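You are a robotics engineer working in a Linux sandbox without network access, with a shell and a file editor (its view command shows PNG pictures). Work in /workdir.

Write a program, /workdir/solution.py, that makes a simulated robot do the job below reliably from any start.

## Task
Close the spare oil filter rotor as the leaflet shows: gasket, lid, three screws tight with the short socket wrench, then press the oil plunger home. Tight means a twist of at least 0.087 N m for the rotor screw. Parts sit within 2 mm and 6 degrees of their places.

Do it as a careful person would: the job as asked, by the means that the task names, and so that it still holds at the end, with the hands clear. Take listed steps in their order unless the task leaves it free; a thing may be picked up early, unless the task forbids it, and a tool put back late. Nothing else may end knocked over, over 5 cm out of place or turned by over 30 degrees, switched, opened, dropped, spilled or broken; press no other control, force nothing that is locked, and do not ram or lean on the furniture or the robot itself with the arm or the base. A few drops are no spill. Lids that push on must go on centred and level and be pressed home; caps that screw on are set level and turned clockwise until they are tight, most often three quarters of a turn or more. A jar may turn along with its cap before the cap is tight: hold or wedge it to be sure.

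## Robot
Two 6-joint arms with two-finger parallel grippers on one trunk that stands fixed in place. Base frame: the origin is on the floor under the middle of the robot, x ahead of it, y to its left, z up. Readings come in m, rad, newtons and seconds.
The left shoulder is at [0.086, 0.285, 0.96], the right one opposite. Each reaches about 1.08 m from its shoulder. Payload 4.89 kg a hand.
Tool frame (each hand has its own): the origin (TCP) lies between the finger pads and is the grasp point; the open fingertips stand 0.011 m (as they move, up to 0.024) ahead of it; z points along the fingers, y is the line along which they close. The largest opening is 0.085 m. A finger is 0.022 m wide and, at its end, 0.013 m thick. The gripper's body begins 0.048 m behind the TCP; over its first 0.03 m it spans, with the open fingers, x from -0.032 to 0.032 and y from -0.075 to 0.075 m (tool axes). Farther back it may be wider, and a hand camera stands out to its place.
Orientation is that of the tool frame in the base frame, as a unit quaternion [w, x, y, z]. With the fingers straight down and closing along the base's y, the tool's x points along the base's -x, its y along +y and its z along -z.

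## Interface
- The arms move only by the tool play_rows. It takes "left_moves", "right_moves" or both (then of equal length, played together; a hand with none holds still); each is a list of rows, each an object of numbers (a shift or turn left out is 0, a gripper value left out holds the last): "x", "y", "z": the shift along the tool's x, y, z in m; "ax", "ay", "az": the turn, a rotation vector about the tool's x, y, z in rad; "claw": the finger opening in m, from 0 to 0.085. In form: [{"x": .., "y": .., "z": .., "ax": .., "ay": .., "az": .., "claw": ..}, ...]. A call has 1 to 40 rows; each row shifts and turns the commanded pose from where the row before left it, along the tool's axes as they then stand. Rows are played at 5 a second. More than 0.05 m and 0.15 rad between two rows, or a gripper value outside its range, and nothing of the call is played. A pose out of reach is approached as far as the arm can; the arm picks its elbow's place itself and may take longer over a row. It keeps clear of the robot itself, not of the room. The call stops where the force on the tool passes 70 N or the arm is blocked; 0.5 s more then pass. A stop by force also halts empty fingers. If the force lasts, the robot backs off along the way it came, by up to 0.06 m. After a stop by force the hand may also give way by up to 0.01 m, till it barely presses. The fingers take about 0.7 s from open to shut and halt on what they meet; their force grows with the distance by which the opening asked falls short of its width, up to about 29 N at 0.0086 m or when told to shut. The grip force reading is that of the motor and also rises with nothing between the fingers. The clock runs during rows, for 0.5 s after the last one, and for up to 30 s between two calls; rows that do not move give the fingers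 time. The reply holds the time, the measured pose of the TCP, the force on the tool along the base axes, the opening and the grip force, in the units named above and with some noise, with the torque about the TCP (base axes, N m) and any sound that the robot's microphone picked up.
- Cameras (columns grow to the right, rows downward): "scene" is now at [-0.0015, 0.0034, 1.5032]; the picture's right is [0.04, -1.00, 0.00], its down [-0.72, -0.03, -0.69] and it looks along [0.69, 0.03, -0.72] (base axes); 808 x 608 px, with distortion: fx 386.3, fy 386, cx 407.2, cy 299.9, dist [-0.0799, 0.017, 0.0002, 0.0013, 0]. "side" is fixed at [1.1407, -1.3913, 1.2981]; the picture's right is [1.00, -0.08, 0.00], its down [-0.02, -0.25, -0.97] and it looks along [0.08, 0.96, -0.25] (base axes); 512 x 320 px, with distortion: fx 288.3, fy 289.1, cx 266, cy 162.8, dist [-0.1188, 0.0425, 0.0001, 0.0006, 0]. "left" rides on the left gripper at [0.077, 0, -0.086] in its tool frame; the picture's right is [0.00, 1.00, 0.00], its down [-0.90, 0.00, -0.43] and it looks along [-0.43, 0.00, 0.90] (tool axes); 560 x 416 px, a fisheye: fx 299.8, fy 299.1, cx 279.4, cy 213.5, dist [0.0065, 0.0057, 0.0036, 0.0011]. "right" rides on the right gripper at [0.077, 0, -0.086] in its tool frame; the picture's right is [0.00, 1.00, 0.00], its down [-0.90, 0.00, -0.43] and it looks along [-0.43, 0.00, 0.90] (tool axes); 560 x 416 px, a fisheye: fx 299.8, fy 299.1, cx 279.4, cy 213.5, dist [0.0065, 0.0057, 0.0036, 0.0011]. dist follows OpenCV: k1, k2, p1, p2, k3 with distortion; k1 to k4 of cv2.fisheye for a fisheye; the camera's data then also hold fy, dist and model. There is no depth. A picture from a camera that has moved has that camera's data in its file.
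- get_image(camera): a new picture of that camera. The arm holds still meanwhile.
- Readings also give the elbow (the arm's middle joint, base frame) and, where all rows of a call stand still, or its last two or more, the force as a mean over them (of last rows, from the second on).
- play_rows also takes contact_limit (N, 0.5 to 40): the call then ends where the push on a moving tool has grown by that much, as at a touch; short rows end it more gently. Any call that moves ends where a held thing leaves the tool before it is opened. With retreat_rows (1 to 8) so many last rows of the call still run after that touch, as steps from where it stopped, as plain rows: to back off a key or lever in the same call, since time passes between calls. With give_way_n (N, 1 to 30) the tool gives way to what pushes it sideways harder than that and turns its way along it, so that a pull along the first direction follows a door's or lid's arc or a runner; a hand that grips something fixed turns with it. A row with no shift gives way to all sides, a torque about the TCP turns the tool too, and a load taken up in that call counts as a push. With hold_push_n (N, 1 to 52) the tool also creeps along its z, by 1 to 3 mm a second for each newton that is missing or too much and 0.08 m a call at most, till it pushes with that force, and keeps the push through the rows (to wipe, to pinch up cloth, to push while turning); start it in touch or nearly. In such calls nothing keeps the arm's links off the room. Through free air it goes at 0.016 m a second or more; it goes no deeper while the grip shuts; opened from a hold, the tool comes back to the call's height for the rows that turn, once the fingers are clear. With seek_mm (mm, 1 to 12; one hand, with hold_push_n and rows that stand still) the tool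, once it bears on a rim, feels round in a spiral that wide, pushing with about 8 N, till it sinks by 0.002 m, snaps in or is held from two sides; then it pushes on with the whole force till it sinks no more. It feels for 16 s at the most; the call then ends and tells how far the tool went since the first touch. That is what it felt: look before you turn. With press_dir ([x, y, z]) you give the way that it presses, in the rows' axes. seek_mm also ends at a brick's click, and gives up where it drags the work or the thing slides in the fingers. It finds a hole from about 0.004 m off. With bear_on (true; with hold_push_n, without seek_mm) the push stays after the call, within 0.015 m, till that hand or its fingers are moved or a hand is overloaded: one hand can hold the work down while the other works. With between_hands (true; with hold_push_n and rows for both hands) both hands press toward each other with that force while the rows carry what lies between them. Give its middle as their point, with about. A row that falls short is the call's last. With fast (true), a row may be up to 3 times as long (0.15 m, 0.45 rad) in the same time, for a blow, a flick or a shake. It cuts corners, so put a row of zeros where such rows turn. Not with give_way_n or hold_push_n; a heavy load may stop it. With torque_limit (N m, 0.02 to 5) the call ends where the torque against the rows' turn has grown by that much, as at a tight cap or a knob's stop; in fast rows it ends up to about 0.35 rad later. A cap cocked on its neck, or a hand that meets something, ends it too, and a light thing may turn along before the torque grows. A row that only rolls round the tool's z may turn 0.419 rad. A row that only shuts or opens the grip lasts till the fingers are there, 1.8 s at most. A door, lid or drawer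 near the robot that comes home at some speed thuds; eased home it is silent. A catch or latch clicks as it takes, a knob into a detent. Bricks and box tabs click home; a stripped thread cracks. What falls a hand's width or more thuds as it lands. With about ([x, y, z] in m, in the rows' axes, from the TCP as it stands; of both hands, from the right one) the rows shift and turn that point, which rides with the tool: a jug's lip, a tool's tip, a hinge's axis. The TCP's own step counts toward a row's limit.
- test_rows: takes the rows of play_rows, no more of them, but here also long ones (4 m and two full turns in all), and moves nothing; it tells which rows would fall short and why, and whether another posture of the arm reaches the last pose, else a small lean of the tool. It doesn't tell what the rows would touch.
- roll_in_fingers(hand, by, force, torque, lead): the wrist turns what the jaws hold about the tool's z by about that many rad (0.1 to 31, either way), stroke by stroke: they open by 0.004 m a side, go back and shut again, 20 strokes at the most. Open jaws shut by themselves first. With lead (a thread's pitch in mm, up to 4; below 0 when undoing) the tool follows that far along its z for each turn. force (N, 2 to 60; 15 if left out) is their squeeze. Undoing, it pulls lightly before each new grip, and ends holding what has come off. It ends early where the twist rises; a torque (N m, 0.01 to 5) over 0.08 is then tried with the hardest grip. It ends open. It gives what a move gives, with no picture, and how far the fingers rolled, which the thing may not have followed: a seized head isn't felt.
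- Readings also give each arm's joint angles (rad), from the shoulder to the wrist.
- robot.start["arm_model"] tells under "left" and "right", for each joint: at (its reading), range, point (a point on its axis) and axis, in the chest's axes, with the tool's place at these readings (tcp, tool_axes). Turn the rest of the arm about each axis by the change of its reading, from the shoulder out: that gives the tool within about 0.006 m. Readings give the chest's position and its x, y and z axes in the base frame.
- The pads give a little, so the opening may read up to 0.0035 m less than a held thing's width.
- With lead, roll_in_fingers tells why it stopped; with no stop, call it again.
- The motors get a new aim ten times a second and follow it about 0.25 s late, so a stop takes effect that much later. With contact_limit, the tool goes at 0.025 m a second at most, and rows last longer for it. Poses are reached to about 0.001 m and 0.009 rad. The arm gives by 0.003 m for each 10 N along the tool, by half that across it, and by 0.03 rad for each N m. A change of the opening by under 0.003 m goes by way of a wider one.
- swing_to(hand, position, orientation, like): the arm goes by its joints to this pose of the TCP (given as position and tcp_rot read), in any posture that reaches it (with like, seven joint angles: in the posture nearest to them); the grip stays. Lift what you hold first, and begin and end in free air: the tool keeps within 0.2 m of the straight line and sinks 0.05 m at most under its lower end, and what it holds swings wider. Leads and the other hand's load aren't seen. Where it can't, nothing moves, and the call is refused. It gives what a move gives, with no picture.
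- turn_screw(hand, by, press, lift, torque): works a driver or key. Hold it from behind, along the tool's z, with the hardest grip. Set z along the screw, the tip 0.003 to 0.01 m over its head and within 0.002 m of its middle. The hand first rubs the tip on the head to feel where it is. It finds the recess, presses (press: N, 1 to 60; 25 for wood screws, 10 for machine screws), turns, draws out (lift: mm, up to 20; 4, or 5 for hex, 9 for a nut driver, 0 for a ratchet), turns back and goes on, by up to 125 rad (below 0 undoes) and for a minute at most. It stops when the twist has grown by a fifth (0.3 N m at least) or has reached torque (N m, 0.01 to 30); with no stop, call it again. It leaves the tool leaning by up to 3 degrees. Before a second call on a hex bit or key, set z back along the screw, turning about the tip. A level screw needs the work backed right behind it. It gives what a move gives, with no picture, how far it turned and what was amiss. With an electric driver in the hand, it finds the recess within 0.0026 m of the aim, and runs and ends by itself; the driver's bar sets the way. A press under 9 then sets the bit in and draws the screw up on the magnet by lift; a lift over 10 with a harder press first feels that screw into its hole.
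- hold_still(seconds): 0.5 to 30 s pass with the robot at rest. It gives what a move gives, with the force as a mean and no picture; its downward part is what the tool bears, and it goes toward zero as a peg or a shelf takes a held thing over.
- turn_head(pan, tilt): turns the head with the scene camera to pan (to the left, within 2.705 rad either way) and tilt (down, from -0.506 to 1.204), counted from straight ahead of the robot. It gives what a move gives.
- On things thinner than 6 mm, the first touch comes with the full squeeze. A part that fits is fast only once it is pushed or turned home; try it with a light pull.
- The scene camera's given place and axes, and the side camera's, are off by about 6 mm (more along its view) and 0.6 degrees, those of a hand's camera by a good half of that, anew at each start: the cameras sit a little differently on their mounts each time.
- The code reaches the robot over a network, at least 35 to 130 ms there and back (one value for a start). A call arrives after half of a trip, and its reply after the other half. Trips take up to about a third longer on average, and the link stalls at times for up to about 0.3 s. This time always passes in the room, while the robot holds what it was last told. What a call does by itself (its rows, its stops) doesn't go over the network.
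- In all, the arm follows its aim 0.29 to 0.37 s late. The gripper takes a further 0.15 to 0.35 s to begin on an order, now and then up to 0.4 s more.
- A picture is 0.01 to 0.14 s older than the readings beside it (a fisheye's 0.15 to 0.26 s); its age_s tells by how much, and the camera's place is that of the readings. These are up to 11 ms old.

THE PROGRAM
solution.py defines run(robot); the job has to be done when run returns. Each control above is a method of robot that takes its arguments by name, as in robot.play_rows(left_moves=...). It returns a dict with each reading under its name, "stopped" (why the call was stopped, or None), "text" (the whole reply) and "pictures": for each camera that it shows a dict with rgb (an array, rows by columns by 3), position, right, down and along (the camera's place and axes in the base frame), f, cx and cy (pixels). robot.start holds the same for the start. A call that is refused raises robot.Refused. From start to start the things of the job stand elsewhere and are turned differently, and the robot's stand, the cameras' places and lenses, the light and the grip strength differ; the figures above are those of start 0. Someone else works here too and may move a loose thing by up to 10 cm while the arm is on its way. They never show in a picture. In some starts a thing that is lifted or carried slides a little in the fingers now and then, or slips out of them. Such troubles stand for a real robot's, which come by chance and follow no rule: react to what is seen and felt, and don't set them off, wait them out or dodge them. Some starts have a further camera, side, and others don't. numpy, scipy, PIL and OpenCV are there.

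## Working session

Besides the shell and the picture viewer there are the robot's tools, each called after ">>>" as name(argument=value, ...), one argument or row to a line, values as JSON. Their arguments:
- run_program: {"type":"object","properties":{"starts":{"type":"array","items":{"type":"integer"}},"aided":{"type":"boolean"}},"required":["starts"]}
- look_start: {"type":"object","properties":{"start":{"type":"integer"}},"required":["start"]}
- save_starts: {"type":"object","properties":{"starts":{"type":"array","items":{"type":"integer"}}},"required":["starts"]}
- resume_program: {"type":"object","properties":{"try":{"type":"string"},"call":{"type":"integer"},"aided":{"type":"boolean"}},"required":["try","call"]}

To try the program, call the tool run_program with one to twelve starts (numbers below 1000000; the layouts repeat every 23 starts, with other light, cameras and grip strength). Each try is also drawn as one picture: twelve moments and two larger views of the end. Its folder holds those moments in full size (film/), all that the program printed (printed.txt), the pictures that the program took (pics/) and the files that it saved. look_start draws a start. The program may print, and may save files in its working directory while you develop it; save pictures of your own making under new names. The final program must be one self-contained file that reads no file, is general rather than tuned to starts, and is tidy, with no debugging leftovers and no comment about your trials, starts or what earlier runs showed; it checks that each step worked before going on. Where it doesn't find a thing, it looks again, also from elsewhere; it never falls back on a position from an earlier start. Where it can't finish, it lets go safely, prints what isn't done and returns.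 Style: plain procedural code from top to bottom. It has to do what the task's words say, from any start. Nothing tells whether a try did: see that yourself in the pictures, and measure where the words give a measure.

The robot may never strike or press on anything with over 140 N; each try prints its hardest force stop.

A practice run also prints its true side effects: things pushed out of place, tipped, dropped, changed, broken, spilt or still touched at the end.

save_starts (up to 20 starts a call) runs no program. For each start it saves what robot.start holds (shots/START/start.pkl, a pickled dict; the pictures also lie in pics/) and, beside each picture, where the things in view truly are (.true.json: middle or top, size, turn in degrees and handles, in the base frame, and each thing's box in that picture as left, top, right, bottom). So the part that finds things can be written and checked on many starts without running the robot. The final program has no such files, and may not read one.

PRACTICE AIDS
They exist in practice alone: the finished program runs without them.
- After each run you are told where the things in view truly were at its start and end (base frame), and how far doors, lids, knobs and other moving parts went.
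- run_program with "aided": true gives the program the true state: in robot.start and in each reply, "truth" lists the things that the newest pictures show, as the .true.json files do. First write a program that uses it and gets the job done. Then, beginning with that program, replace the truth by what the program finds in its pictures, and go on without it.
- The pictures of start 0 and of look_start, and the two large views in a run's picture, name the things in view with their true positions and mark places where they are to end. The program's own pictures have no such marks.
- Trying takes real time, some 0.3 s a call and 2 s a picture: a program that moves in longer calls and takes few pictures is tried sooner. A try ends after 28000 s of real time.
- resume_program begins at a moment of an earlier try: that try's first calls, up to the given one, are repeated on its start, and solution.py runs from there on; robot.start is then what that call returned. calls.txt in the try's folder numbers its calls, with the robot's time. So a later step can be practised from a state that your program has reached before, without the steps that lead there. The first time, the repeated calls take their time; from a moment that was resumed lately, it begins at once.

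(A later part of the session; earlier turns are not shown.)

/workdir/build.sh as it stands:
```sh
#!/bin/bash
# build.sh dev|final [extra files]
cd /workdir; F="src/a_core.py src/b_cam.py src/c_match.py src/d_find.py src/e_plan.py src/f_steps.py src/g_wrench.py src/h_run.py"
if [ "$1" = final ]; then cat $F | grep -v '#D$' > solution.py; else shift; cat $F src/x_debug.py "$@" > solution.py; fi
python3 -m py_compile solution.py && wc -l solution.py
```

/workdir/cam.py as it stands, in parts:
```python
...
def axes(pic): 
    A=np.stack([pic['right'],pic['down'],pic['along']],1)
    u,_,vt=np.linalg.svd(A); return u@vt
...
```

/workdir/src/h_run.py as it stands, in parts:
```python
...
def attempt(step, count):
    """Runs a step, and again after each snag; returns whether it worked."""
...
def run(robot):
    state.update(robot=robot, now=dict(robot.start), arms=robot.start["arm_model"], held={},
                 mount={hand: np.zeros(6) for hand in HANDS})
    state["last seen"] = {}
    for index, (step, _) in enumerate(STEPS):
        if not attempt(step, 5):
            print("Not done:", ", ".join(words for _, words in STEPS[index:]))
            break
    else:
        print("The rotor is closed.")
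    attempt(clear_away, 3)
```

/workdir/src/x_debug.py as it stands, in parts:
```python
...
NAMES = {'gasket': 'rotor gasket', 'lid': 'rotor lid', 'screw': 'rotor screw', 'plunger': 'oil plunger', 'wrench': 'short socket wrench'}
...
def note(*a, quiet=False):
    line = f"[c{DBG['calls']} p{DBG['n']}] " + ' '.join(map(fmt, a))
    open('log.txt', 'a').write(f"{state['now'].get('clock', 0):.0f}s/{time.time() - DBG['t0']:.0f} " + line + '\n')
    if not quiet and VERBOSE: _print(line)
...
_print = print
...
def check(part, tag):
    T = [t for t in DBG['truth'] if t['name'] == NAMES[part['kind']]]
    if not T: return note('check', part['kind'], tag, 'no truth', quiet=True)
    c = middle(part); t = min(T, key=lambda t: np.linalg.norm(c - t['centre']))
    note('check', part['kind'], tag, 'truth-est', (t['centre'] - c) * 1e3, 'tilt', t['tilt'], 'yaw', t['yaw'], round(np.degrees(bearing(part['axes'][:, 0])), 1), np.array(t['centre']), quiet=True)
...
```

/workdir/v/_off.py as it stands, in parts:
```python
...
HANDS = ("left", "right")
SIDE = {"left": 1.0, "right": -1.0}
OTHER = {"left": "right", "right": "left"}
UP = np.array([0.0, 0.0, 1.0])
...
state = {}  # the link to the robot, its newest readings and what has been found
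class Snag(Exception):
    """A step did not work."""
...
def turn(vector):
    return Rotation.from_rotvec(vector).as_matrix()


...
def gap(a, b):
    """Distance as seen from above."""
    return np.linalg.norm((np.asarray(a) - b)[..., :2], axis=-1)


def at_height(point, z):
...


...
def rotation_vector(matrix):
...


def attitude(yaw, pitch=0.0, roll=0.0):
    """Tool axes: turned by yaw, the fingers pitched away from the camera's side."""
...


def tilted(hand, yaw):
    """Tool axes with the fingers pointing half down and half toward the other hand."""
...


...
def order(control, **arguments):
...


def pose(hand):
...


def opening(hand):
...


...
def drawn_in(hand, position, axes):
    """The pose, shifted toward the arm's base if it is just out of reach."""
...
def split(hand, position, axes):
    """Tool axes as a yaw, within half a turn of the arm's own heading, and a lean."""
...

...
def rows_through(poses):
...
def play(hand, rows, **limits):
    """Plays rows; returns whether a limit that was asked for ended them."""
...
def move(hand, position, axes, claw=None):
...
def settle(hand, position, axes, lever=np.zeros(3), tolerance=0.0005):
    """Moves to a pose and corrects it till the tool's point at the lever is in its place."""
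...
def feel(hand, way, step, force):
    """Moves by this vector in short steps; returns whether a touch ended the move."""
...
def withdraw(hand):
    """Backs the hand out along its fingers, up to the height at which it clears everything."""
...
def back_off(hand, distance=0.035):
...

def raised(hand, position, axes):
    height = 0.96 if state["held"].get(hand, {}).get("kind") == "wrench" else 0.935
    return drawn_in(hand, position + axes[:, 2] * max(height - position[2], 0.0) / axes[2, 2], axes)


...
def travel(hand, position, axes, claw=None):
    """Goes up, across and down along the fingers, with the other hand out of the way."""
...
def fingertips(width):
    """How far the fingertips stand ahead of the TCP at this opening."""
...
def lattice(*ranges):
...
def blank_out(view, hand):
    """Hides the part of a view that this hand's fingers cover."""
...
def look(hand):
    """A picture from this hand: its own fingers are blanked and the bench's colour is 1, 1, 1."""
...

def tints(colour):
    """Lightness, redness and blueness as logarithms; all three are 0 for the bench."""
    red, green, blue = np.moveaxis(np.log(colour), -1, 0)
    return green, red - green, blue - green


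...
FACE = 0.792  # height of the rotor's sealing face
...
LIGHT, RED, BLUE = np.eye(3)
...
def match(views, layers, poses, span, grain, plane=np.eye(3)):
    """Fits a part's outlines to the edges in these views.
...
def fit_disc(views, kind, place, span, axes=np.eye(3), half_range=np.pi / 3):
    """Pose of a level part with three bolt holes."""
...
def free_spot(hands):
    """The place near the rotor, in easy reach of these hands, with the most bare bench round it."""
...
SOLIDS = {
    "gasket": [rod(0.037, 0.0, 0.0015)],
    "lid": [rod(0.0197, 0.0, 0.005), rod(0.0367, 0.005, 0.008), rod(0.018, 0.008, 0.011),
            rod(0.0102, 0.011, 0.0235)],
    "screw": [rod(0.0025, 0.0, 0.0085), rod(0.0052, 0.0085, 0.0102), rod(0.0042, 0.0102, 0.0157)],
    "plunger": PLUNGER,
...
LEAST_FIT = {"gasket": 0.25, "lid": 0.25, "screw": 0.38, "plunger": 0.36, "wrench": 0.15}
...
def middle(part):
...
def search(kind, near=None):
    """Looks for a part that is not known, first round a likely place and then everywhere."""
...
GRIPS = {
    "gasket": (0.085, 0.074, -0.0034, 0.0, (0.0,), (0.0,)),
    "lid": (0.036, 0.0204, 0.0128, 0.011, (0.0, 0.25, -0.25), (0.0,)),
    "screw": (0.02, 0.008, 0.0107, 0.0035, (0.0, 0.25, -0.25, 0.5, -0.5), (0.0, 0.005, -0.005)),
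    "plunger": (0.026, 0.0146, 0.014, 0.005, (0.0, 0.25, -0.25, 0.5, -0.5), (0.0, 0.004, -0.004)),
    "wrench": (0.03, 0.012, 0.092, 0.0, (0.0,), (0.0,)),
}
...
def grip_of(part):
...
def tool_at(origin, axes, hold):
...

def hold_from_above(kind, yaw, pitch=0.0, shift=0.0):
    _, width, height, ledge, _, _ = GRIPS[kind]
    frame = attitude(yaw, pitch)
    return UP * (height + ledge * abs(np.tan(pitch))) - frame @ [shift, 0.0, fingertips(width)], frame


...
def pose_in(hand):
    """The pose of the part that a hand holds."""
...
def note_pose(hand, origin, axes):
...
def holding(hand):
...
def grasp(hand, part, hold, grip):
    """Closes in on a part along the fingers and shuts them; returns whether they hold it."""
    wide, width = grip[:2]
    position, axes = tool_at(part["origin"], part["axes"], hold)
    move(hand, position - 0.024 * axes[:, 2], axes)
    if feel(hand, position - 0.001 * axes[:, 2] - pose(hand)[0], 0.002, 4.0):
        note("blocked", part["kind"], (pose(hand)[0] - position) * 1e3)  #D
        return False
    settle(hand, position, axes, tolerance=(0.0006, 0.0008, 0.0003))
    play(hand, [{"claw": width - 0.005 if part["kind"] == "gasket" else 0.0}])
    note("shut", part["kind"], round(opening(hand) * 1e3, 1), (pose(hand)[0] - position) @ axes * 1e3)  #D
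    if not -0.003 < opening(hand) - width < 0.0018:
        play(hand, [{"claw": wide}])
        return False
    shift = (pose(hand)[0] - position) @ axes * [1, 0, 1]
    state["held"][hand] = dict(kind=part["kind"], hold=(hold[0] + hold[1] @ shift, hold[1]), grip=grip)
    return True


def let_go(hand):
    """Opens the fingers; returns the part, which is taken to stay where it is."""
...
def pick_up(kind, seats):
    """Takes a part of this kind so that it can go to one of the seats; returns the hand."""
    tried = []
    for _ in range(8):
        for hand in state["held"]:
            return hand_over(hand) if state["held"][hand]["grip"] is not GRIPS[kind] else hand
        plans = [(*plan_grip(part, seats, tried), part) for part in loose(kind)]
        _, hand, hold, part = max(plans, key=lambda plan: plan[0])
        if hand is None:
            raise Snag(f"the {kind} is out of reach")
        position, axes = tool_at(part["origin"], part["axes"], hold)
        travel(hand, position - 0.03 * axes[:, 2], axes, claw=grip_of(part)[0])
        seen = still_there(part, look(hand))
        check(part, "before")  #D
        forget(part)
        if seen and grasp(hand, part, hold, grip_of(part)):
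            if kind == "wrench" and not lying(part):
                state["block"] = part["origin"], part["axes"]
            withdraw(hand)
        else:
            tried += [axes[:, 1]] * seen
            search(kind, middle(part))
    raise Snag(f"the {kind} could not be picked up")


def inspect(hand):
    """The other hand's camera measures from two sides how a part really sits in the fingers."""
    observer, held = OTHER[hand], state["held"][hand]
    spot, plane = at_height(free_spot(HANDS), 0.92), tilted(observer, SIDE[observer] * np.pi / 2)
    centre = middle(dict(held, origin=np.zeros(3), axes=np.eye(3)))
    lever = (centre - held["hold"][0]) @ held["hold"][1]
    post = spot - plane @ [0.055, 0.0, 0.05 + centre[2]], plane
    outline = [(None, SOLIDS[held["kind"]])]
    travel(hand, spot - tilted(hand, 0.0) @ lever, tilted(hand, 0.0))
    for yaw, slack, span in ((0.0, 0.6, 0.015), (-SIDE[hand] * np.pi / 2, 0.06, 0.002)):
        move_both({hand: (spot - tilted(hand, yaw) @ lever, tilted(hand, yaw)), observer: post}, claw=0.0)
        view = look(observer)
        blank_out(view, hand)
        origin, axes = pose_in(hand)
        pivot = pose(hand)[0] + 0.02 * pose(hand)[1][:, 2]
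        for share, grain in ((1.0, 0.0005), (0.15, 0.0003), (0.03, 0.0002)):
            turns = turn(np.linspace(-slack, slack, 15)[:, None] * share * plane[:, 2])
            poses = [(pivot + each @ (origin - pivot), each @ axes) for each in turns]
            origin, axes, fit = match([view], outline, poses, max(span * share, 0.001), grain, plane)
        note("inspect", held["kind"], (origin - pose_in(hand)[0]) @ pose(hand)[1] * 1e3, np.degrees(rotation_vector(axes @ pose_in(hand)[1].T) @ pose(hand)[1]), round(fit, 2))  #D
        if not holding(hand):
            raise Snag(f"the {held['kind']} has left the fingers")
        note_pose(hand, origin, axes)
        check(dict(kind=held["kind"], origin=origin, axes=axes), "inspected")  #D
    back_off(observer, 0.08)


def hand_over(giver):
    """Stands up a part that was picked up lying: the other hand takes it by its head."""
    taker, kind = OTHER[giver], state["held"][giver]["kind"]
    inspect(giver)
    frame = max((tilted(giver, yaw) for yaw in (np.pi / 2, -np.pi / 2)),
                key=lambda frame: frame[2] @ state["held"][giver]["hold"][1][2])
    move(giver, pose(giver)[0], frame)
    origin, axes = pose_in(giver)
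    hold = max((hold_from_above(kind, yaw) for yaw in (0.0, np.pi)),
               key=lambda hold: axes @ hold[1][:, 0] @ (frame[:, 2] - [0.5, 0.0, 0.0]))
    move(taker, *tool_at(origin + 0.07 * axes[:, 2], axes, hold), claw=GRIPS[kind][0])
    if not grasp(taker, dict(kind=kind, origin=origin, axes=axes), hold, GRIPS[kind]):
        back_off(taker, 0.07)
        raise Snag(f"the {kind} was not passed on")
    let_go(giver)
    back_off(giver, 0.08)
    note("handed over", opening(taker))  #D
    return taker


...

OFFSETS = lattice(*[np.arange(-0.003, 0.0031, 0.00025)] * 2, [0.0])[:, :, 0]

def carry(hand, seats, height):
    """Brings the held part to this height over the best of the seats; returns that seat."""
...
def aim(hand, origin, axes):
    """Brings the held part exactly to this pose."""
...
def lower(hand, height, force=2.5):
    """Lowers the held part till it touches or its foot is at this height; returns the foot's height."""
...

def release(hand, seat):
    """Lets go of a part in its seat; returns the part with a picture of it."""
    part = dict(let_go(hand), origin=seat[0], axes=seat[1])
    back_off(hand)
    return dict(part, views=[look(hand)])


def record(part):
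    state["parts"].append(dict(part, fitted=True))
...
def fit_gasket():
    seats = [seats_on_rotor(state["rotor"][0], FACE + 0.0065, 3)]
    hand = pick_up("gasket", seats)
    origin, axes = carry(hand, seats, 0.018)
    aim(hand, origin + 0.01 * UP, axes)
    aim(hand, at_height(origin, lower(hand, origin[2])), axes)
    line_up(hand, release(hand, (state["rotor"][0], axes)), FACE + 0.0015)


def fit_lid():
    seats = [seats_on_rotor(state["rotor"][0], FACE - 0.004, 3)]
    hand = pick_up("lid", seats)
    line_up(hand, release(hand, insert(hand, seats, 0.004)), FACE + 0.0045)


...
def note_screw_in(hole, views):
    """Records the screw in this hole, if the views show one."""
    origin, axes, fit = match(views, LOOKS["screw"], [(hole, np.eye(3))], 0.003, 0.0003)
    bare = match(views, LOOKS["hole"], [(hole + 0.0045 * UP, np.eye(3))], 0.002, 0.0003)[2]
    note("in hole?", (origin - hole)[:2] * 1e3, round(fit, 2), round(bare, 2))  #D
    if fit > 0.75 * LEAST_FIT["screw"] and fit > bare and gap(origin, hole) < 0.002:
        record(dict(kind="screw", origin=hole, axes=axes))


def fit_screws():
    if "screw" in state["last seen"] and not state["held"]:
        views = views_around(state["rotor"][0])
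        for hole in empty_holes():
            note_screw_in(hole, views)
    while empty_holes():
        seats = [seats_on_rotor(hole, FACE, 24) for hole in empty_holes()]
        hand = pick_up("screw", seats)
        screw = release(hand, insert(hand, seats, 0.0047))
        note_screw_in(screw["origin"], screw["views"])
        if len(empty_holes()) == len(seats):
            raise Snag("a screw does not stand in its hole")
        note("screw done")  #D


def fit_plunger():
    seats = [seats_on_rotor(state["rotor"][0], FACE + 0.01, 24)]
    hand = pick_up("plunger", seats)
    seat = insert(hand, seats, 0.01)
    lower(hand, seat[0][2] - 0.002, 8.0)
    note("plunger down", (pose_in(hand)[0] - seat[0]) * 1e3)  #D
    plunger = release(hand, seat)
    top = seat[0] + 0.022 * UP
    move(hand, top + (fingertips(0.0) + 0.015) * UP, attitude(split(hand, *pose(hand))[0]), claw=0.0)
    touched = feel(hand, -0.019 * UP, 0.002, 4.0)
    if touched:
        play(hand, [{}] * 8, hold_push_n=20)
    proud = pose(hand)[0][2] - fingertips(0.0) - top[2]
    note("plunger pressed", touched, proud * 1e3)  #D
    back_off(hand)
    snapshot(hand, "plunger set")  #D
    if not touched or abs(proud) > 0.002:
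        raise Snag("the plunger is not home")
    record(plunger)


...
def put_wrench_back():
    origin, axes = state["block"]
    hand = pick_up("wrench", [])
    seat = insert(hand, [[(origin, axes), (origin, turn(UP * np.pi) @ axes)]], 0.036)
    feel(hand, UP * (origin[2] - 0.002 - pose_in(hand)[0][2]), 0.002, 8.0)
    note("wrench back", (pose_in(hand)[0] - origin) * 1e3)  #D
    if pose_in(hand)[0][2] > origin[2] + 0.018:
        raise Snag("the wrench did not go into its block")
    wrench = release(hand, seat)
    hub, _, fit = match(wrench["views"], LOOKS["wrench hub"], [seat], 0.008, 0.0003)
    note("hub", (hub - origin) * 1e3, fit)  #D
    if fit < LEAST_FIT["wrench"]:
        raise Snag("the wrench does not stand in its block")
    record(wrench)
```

```bash
cd /workdir; cat > src/x_e2.py <<'E'


def run(robot):
    state.update(robot=robot, now=dict(robot.start), arms=robot.start["arm_model"], held={}, mount={hand: np.zeros(6) for hand in HANDS})
    hand = 'right'
    c = np.array([t for t in robot.start['truth'] if t['name'] == NAMES['wrench']][0]['centre'])
    foot = at_height(c, 0.744); axes = attitude(np.pi / 2)
    def force():
        order('hold_still', seconds=1.0)
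        return np.array(state['now'][hand + '_wrist_force']) @ axes, np.array(state['now'][hand + '_wrist_torque']) @ axes
    travel(hand, foot + 0.18 * UP, axes, claw=0.03)
    for h in (0.104, 0.098, 0.092, 0.087, 0.082, 0.074, 0.066, 0.058):
        try:
            p = foot + (h + 0.024) * UP
            t = feel(hand, p - pose(hand)[0], 0.004, 5.0)
            settle(hand, p, axes)
            play(hand, [{'claw': 0.0}])
            f0, t0 = force()
            out = []
            for k in range(5):
                play(hand, [{'x': 0.001}] * 2 + [{}]); f, tq = force()
                out.append(f'{(pose(hand)[0] - p) @ axes[:, 0] * 1e3:.1f}:{(f - f0)[0]:.1f}/{(tq - t0)[1]:.2f}')
                if abs((f - f0)[0]) > 14: break
            _print(h, t, 'w', round(opening(hand) * 1e3, 1), 'f0', f0.round(1), *out)
            look('left'); look('right')
            play(hand, [{'x': -0.002}] * (k + 1) + [{}])
            play(hand, [{'claw': 0.03}])
        except Snag as s:
            _print(h, s)
    withdraw(hand)
E
./build.sh dev src/x_e2.py
```

```text
1538 solution.py
```

>>> run_program(
  starts=[0,6],
  aided=true,
)

```text
start 0: the program ran to its end; ended at 203 s after 150 calls; force stops 0; side effects: none; picture: runs/027_start0/film.png
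truly, at the start (base frame, m): rotor gasket middle [0.675, 0.23, 0.753], turned -65.0 degrees; rotor lid middle [0.83, 0.254, 0.752], turned -74.0 degrees; rotor screw middle [0.613, 0.144, 0.748], turned -158.0 degrees; rotor screw middle [0.764, -0.12, 0.748], turned 34.0 degrees; rotor screw middle [0.627, 0.026, 0.748], turned 7.0 degrees; oil plunger middle [0.747, -0.076, 0.751], turned -95.0 degrees; short socket wrench middle [0.8, -0.13, 0.807], turned 0.0 degrees
truly, at the end (base frame, m): rotor gasket middle [0.675, 0.23, 0.753], turned -65.0 degrees; rotor lid middle [0.83, 0.254, 0.752], turned -74.0 degrees; rotor screw middle [0.613, 0.144, 0.748], turned -158.0 degrees; rotor screw middle [0.764, -0.12, 0.748], turned 34.0 degrees; rotor screw middle [0.627, 0.026, 0.748], turned 7.0 degrees; oil plunger middle [0.747, -0.076, 0.751], turned -95.0 degrees; short socket wrench middle [0.8, -0.13, 0.807], turned -4.0 degrees; oil filter leaflet middle [0.957, -0.039, 0.873], turned -94.0 degrees; clogged air filter middle [0.79, -0.355, 0.775], turned -90.0 degrees; wing nut middle [0.735, -0.52, 0.851], turned -90.0 degrees; air cleaner cover middle [0.735, -0.52, 0.814], turned -90.0 degrees; air cleaner leaflet middle [0.976, -0.52, 0.873], turned -90.0 degrees
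0.104 False w 12.2 f0 [-0.2  0.3  0.3] 1.0:-1.1/-0.08 2.9:-1.6/-0.14 4.3:-1.5/-0.08 5.5:-5.8/-0.15 6.2:-9.5/-0.21
0.098 False w 12.1 f0 [ 0.3 -0.4  0.1] 2.5:-1.5/-0.08 4.9:-1.8/-0.10 6.0:-2.6/-0.09 6.9:-5.2/-0.13 7.2:-11.0/-0.17
0.092 False w 11.6 f0 [-0.  -0.3  0.7] 1.9:-1.9/-0.15 3.7:-1.0/-0.14 5.8:-1.1/-0.15 6.6:-6.2/-0.19 7.0:-9.7/-0.18
0.087 False w 11.7 f0 [ 0.1 -0.   0.3] 1.4:-0.4/-0.07 3.6:-1.8/-0.08 5.4:-1.8/-0.11 5.8:-4.3/-0.12 6.4:-8.4/-0.07
0.082 False w 11.6 f0 [ 0.   0.5 -0.1] 1.5:0.2/0.02 3.3:-1.2/-0.10 4.4:-1.2/-0.04 6.1:-2.2/-0.06 6.9:-7.3/-0.04
0.074 False w 12.1 f0 [ 0.4 -0.3  0.5] 2.1:-1.4/-0.03 3.3:-2.1/-0.04 5.4:-1.3/-0.05 6.1:-3.6/-0.04 6.6:-6.6/0.03
0.066 False w 9.0 f0 [ 0.1 -0.  -1.2] 1.9:-2.0/-0.15 2.4:-6.6/-0.38 2.9:-8.1/-0.54 5.7:-7.9/-0.50 6.1:-10.1/-0.46
0.058 False w 8.6 f0 [-1.3 -0.9 -0.4] 1.0:-1.8/-0.11 1.5:-5.2/-0.35 2.1:-7.1/-0.45 3.8:-8.8/-0.46 5.1:-9.8/-0.46

start 6: the program ran to its end; ended at 194 s after 154 calls; force stops 0; side effects: none; picture: runs/027_start6/film.png
truly, at the start (base frame, m): rotor gasket middle [0.675, 0.18, 0.753], turned -65.0 degrees; rotor lid middle [0.795, 0.184, 0.752], turned -147.0 degrees; rotor screw middle [0.783, -0.076, 0.748], turned -13.0 degrees; rotor screw middle [0.626, 0.101, 0.748], turned 16.0 degrees; rotor screw middle [0.641, -0.045, 0.748], turned -133.0 degrees; oil plunger middle [0.675, -0.008, 0.752], turned -142.0 degrees; short socket wrench middle [0.8, -0.18, 0.807], turned 0.0 degrees; clogged air filter middle [0.79, -0.405, 0.775], turned -90.0 degrees; wing nut middle [0.735, -0.57, 0.851], turned -90.0 degrees; air cleaner cover middle [0.735, -0.57, 0.814], turned -90.0 degrees; air cleaner leaflet middle [0.976, -0.57, 0.873], turned -90.0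 degrees
truly, at the end (base frame, m): rotor gasket middle [0.675, 0.18, 0.753], turned -65.0 degrees; rotor lid middle [0.795, 0.184, 0.752], turned -147.0 degrees; rotor screw middle [0.783, -0.076, 0.748], turned -13.0 degrees; rotor screw middle [0.626, 0.101, 0.748], turned 16.0 degrees; rotor screw middle [0.641, -0.045, 0.748], turned -133.0 degrees; oil plunger middle [0.675, -0.008, 0.752], turned -142.0 degrees; short socket wrench middle [0.8, -0.179, 0.807], turned 6.0 degrees; clogged air filter middle [0.79, -0.405, 0.775], turned -90.0 degrees; oil filter leaflet middle [0.976, 0.02, 0.873], turned -90.0 degrees; wing nut middle [0.735, -0.57, 0.851], turned -90.0 degrees; air cleaner cover middle [0.735, -0.57, 0.814], turned -90.0 degrees; air cleaner leaflet middle [0.976, -0.57, 0.873], turned -90.0 degrees
0.104 False w 12.1 f0 [ 0.3  0.1 -1. ] 2.3:-2.6/-0.23 4.1:-2.5/-0.22 5.7:-2.8/-0.24 6.5:-5.6/-0.27 7.3:-9.3/-0.35
0.098 False w 12.1 f0 [ 0.   0.8 -0.2] 2.2:-0.2/-0.01 3.4:-2.7/-0.18 5.1:-1.0/-0.16 6.7:-4.1/-0.17 7.2:-6.6/-0.21
0.092 False w 11.4 f0 [ 0.7 -0.1 -0.1] 1.6:-2.0/-0.08 3.2:-3.9/-0.20 5.3:-3.0/-0.20 6.3:-3.3/-0.19 7.0:-8.4/-0.23
0.087 False w 11.4 f0 [ 0.1 -0.3  0.7] 1.8:-1.5/-0.05 3.4:-2.7/-0.11 5.4:-1.5/-0.11 6.4:-4.2/-0.16 6.8:-7.3/-0.17
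0.082 False w 11.9 f0 [-0.4 -1.2 -1.1] 1.5:-1.9/-0.15 2.9:-1.7/-0.18 5.5:-2.2/-0.13 5.9:-5.0/-0.13 6.4:-8.6/-0.11
0.074 False w 11.8 f0 [-0.7  0.1 -0.1] 1.9:-0.8/-0.17 3.7:-1.3/-0.17 5.5:-1.4/-0.18 5.9:-5.8/-0.14 6.4:-10.2/-0.03
0.066 False w 9.2 f0 [ 0.5 -0.3  0. ] 1.6:-1.2/-0.07 2.5:-3.0/-0.17 3.1:-8.1/-0.47 3.6:-11.2/-0.64 5.6:-11.5/-0.65
0.058 False w 8.9 f0 [ 0.8 -0.7  0.6] 1.1:-3.5/-0.09 1.5:-6.4/-0.26 2.0:-10.5/-0.47 2.8:-14.7/-0.67
```

```bash
cd /workdir; cp -r src v/src_026; cat > v/edit1.py <<'E'
import re
def sub(f, a, b):
    s = open(f'src/{f}.py').read(); assert s.count(a) == 1, (f, a, s.count(a)); open(f'src/{f}.py', 'w').write(s.replace(a, b))
def fn(f, name, new):
    s = open(f'src/{f}.py').read(); m = re.search(rf'^def {name}\(.*?(?=^\S|\Z)', s.replace('\n)', '\n '), re.S | re.M)
    m = re.compile(rf'^def {name}\(.*\n(?:(?:[ \t].*)?\n)*', re.M).search(s); assert m, name
    old = m.group(0); tail = old[len(old.rstrip('\n')):]
    open(f'src/{f}.py', 'w').write(s[:m.start()] + (new.strip('\n') + tail if new else '') + s[m.end():])
E
cat > v/e.py <<'E'
exec(open('v/edit1.py').read())
fn('a_core','raised','''
def raised(hand, position, axes):
    return drawn_in(hand, position + axes[:, 2] * max(0.935 - position[2], 0.0) / axes[2, 2], axes)
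''')
sub('e_plan','"wrench": (0.03, 0.012, 0.092,','"wrench": (0.03, 0.0088, 0.057,')
sub('e_plan','def hold_from_above(','''def standoff(kind, hold):
    """How far back from a hold the fingertips are well clear of the part."""
    points = np.vstack([rim for rim, _ in SOLIDS[kind]])
    return 0.043 - ((points - hold[0]) @ hold[1][:, 2]).min()


def hold_from_above(''')
sub('f_steps','move(hand, position - 0.024 * axes[:, 2], axes)','move(hand, position - (standoff(part["kind"], hold) - 0.006) * axes[:, 2], axes)')
sub('f_steps','''            return hand_over(hand) if state["held"][hand]["grip"] is not GRIPS[kind] else hand''','''            return hand if state["held"][hand]["grip"] is GRIPS[kind] else hand_over(hand)''')
sub('f_steps','travel(hand, position - 0.03 * axes[:, 2], axes, claw=grip_of(part)[0])','travel(hand, position - standoff(kind, hold) * axes[:, 2], axes, claw=grip_of(part)[0])')
fn('f_steps','inspect','''
def inspect(hand):
    """The other hand's camera measures how a part really sits in the fingers."""
    observer, held = OTHER[hand], state["held"][hand]
    frame, plane = tilted(hand, 0.0), tilted(observer, SIDE[observer] * np.pi / 2)
    spot = at_height(free_spot(HANDS), 0.92)
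    centre = middle(dict(held, origin=np.zeros(3), axes=np.eye(3)))
    position = spot - frame @ ((centre - held["hold"][0]) @ held["hold"][1])
    travel(hand, position - 0.08 * frame[:, 2], frame)
    move(observer, spot - plane @ [0.055, 0.0, 0.05 + centre[2]], plane, claw=0.0)
    backdrop = look(observer)
    move(hand, position, frame)
    view = silhouette(look(observer), backdrop)
    blank_out(view, hand)
    origin, axes = pose_in(hand)
    pivot = pose(hand)[0] + 0.016 * frame[:, 2]
    for slack, span, grain in ((0.6, 0.01, 0.0005), (0.09, 0.002, 0.0003), (0.018, 0.001, 0.0002)):
        turns = turn(np.linspace(-slack, slack, 15)[:, None] * frame[:, 1])
        poses = [(pivot + each @ (origin - pivot), each @ axes) for each in turns]
        origin, axes, fit = match([view], [(LIGHT, SOLIDS[held["kind"]])], poses, span, grain, plane)
    note("inspect", held["kind"], (origin - pose_in(hand)[0]) @ pose(hand)[1] * 1e3, np.degrees(rotation_vector(axes @ pose_in(hand)[1].T) @ pose(hand)[1])[1], round(fit, 2))  #D
    check(dict(kind=held["kind"], origin=origin, axes=axes), "inspected")  #D
    back_off(observer, 0.08)
    if not holding(hand):
        raise Snag(f"the {held['kind']} has left the fingers")
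    if fit > 0.15:
        note_pose(hand, origin, axes)
''')
sub('b_cam','def tints(','''def silhouette(view, backdrop):
    """A view in which all that differs from an earlier one from the same place is bright."""
    change = np.log(view["colour"] / backdrop["colour"])
    change = np.linalg.norm(change - np.nanmedian(change, (0, 1)), axis=-1, keepdims=True)
    return dict(view, colour=np.exp(np.tanh((change / 0.3) ** 2)).repeat(3, -1))


def tints(''')
sub('f_steps','''    move(taker, *tool_at(origin + 0.07 * axes[:, 2], axes, hold), claw=GRIPS[kind][0])''','''    move(taker, *tool_at(origin + (standoff(kind, hold) + 0.04) * axes[:, 2], axes, hold), claw=GRIPS[kind][0])''')
sub('f_steps','''    note("handed over", opening(taker))  #D
''','''    note("handed over", opening(taker))  #D
    inspect(taker)
''')
sub('f_steps','''OFFSETS = lattice(''','''# For each part's hole: its depth, the height under which the part is surely in it, and the force of a touch.
HOLES = {"lid": (0.004, 0.002, 2.5), "screw": (0.0047, 0.0027, 2.5), "plunger": (0.01, 0.005, 10.0),
         "wrench": (0.036, 0.016, 5.0)}
OFFSETS = lattice(''')
fn('f_steps','feel_in','''
def feel_in(hand, seat):
    """Seeks a hole by light touches, each where it is likeliest; returns whether the held part went in."""
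    depth, inside, force = HOLES[state["held"][hand]["kind"]]
    height, odds = pose_in(hand)[0][2], np.exp(-(gap(OFFSETS, 0.0) / 0.0013) ** 2)
    for _ in range(7):
        offset = OFFSETS.reshape(-1, 3)[ndimage.gaussian_filter(odds, 2).argmax()]
        aim(hand, at_height(seat[0] + offset, height), seat[1])
        proud = lower(hand, seat[0][2] - 0.002, force) - seat[0][2]
        note("touch", state["held"][hand]["kind"], offset[:2] * 1e3, (pose_in(hand)[0] - seat[0]) * 1e3)  #D
        if proud < inside:
            return True
        if proud > 1.1 * depth + 0.001:
            break
        odds *= 1 - 0.9 * (gap(seat[0] + OFFSETS, pose_in(hand)[0]) < 0.0007)
        height = seat[0][2] + proud + 0.003
    position, axes = pose(hand)
    move(hand, position + 0.02 * UP, axes)
    return False
''')
fn('f_steps','insert','''
def insert(hand, seats):
    """Puts the held part into the hole at one of the seats; returns that seat."""
    kind = state["held"][hand]["kind"]
    for _ in range(3):
        seat = carry(hand, seats, HOLES[kind][0] + 0.018)
        if feel_in(hand, seat):
            return seat
        inspect(hand)
    raise Snag(f"the {kind} did not go into its hole")
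''')
fn('f_steps','release','''
def release(hand, seat):
    """Lets go of a part in its seat; returns the part with a picture of it."""
    distance = standoff(state["held"][hand]["kind"], state["held"][hand]["hold"])
    part = dict(let_go(hand), origin=seat[0], axes=seat[1])
    back_off(hand, distance + 0.005)
    return dict(part, views=[look(hand)])
''')
fn('f_steps','line_up','''
def as_laid(part):
    """The gasket or lid as its pictures show it, and whether that is in line with the rotor."""
    kind, origin, axes = part["kind"], part["origin"], part["axes"]
    found, turned, fit = fit_disc(part["views"], kind, origin, 0.012, axes)
    angle = rotation_vector(axes @ turned.T)[2]
    note("laid", kind, (found - origin)[:2] * 1e3, round(-np.degrees(angle), 2), round(fit, 2))  #D
    check(dict(kind=kind, origin=found, axes=turned), "laid")  #D
    if fit < LEAST_FIT[kind]:
        raise Snag(f"the {kind} does not lie on the rotor")
    return dict(part, origin=found, axes=turned), gap(found, origin) < 0.0018 and abs(angle) < 0.028


def line_up(hand, gasket):
    """Slides the laid gasket under the fingertips till its holes are in line."""
    for _ in range(5):
        seen, in_line = as_laid(gasket)
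        if in_line:
            return record(gasket)
        shift, spin = gasket["origin"] - seen["origin"], rotation_vector(gasket["axes"] @ seen["axes"].T)
        frame = attitude(split(hand, *pose(hand))[0])
        move(hand, seen["origin"] + (fingertips(0.044) + 0.0135) * UP, frame, claw=0.044)
        feel(hand, -0.016 * UP, 0.001, 2.5)
        here = pose(hand)[0]
        path = [(here + share * shift, turn(share * spin) @ frame) for share in np.linspace(0, 1, 9)]
        play(hand, [{}] * 3 + rows_through(path) + [{}], hold_push_n=5)
        back_off(hand)
        gasket["views"] = [look(hand)]
    raise Snag("the gasket does not lie in its place")
''')
sub('f_steps','line_up(hand, release(hand, (state["rotor"][0], axes)), FACE + 0.0015)','line_up(hand, release(hand, (state["rotor"][0], axes)))')
sub('f_steps','''    line_up(hand, release(hand, insert(hand, seats, 0.004)), FACE + 0.0045)''','''    lid, in_line = as_laid(release(hand, insert(hand, seats)))
    if not in_line:
        state["parts"].append(lid)
        raise Snag("the lid's holes are not in line")
    record(lid)''')
sub('f_steps','fit > 0.75 * LEAST_FIT["screw"] and fit > bare and','fit > 0.75 * LEAST_FIT["screw"] and bare < 1.8 * fit and')
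sub('f_steps','insert(hand, seats, 0.0047)','insert(hand, seats)')
sub('f_steps','''    seat = insert(hand, seats, 0.01)
    lower(hand, seat[0][2] - 0.002, 8.0)
''','''    seat = insert(hand, seats)
''')
sub('g_wrench','''turn(UP * np.pi) @ axes)]], 0.036)
    feel(hand, UP * (origin[2] - 0.002 - pose_in(hand)[0][2]), 0.002, 8.0)
    note("wrench back", (pose_in(hand)[0] - origin) * 1e3)  #D
    if pose_in(hand)[0][2] > origin[2] + 0.018:
        raise Snag("the wrench did not go into its block")
''','''turn(UP * np.pi) @ axes)]])
''')
sub('h_run','attempt(step, 5)','attempt(step, 10)')
E
python3 v/e.py; ./build.sh dev; timeout 550 python3 t22.py up 0 16 2>&1 | tail -12
```

```text
1532 solution.py
  File "v/_off.py", line 1437, in attempt
    step()
    ~~~~^^
  File "v/_off.py", line 1383, in tighten_screws
    inspect(hand)
    ~~~~~~~^^^^^^
  File "v/_off.py", line 1065, in inspect
    view = silhouette(look(observer), backdrop)
  File "v/_off.py", line 308, in silhouette
    change = np.log(view["colour"] / backdrop["colour"])
                    ~~~~^^^^^^^^^^
KeyError: 'colour'
```

```bash
cd /workdir; cat t22.py
```

```text
from off import *
import sys,traceback
np.set_printoptions(precision=3,suppress=True,linewidth=200)
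g=build(*ALL,'h_run'); LOG=[]
for n in ('note','check','snapshot','dump'): g[n]=lambda *a,**k: LOG.append(a)
globals().update({k:v for k,v in g.items() if not k.startswith('__')})
ST={**pickle.load(open('v/study0.pkl','rb')),**pickle.load(open('v/study1.pkl','rb'))}
class Mock:
    class Refused(Exception): pass
    def __init__(s): s.t=0; s.bad=[]; s.strokes=0
    def hold_still(s,seconds): s.t+=seconds+.5; return dict(stopped=None)
    def play_rows(s,**k):
        out=dict(stopped=None)
        for h in HANDS:
            rows=k.get(h+'_moves')
            if rows is None: continue
            assert 1<=len(rows)<=40,len(rows)
            p,R=pose(h)
            for r in rows:
                d=np.array([r.get(a,0) for a in 'xyz']); w=np.array([r.get('a'+a,0) for a in 'xyz'])
                assert np.linalg.norm(d)<=0.05 and (np.linalg.norm(w)<=0.15 or set(r)=={'az'} and abs(w[2])<0.419),r
                p=p+R@d; R=R@turn(w)
                if 'claw' in r:
                    fr=sys._getframe(3); out[h+'_gripper_width']=fr.f_locals['width'] if fr.f_code.co_name=='grasp' and r['claw']<fr.f_locals['width'] else r['claw']
            q=Rotation.from_matrix(R).as_quat(); out[h+'_position']=p; out[h+'_tcp_rot']=[q[3],*q[:3]]
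            if not reachable(h,p,R) and 'draw_tight' not in [f.name for f in traceback.extract_stack()]: s.bad.append((h[0],[f.name for f in traceback.extract_stack()][-6:-3],p.round(2).tolist()))
            out[h+'_wrist_torque']=np.array([0,0,0.2])
        s.t+=0.2*len(k.get("left_moves") or k["right_moves"])+0.7; h="left" if "left_moves" in k else "right"
        if k.get('hold_push_n')==6 and len(k[h+'_moves'])==5: out[h+'_position']=p-0.008*UP
        if 'torque_limit' in k: out['stopped']='torque'
        if sys._getframe(4).f_code.co_name=='fit_plunger' and k.get('contact_limit')==4.0: out['stopped']='touch'; out[h+'_position']=p+0.004*UP
        return out
g['look']=lambda h:dict(hand=h); g['blank_out']=lambda *a:None
g['match']=lambda views,layers,poses,*a:(*poses[len(poses)//2 if len(poses)>9 else 0],0.3 if layers is LOOKS['hole'] else 0.6)
g['fit_disc']=lambda views,kind,place,span,axes,h=0:(place,axes,0.6)
g['views_around']=lambda p:[]
for s in map(int,sys.argv[2:]) if len(sys.argv)>2 else range(23):
    setup(g,s); state.update(ST[s],held={},robot=Mock()); state['now']=dict(state['now']); state['last seen']={}; t=time.time()
    for p in state['parts']:
        p['views']=[]
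        if sys.argv[1]=='lie' and p['kind'] in('screw','plunger'):
            p['origin'],p['axes']=resting(p['kind'],middle(p),p['origin'][2],np.random.choice([70,101]) if p['kind']=='screw' else 90,np.random.rand()*7)
    res=[attempt(step,1) for step,_ in STEPS[1:]]+[attempt(clear_away,1)]
    print(s,''.join('+' if r else '-' for r in res),round(state['robot'].t),round(time.time()-t,1),[(free_spot(h)-state['rotor'][0])[:2].round(2).tolist() for h in (HANDS,['left'],['right'])],state['robot'].bad[:2],len(state['robot'].bad))
```

```bash
cd /workdir; sed -i "s/g\['blank_out'\]=lambda \*a:None/g['blank_out']=g['silhouette']=lambda *a:None/" t22.py; timeout 550 python3 t22.py up 0 1 3 7 9 10 16 2>&1 | tail -12 | cut -c1-260
```

```text
0 +++++++ 306 7.1 [[0.01, -0.11], [0.04, 0.13], [0.02, -0.12]] [] 0
1 +++++++ 311 4.6 [[-0.09, -0.06], [0.04, 0.13], [0.0, -0.15]] [] 0
3 +++++++ 316 8.1 [[-0.09, 0.07], [0.04, 0.13], [0.02, -0.12]] [] 0
7 +++++++ 310 6.6 [[0.02, 0.11], [0.04, 0.14], [0.02, -0.12]] [] 0
9 +++++++ 312 6.7 [[-0.09, 0.07], [0.03, 0.14], [0.01, -0.13]] [] 0
10 +++++++ 320 8.7 [[0.02, -0.12], [0.04, 0.13], [0.01, -0.13]] [] 0
16 +++++++ 314 7.3 [[-0.09, -0.06], [0.04, 0.13], [-0.01, -0.19]] [('r', ['run_down', 'back_off', 'move'], [0.77, 0.14, 0.9])] 1
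```

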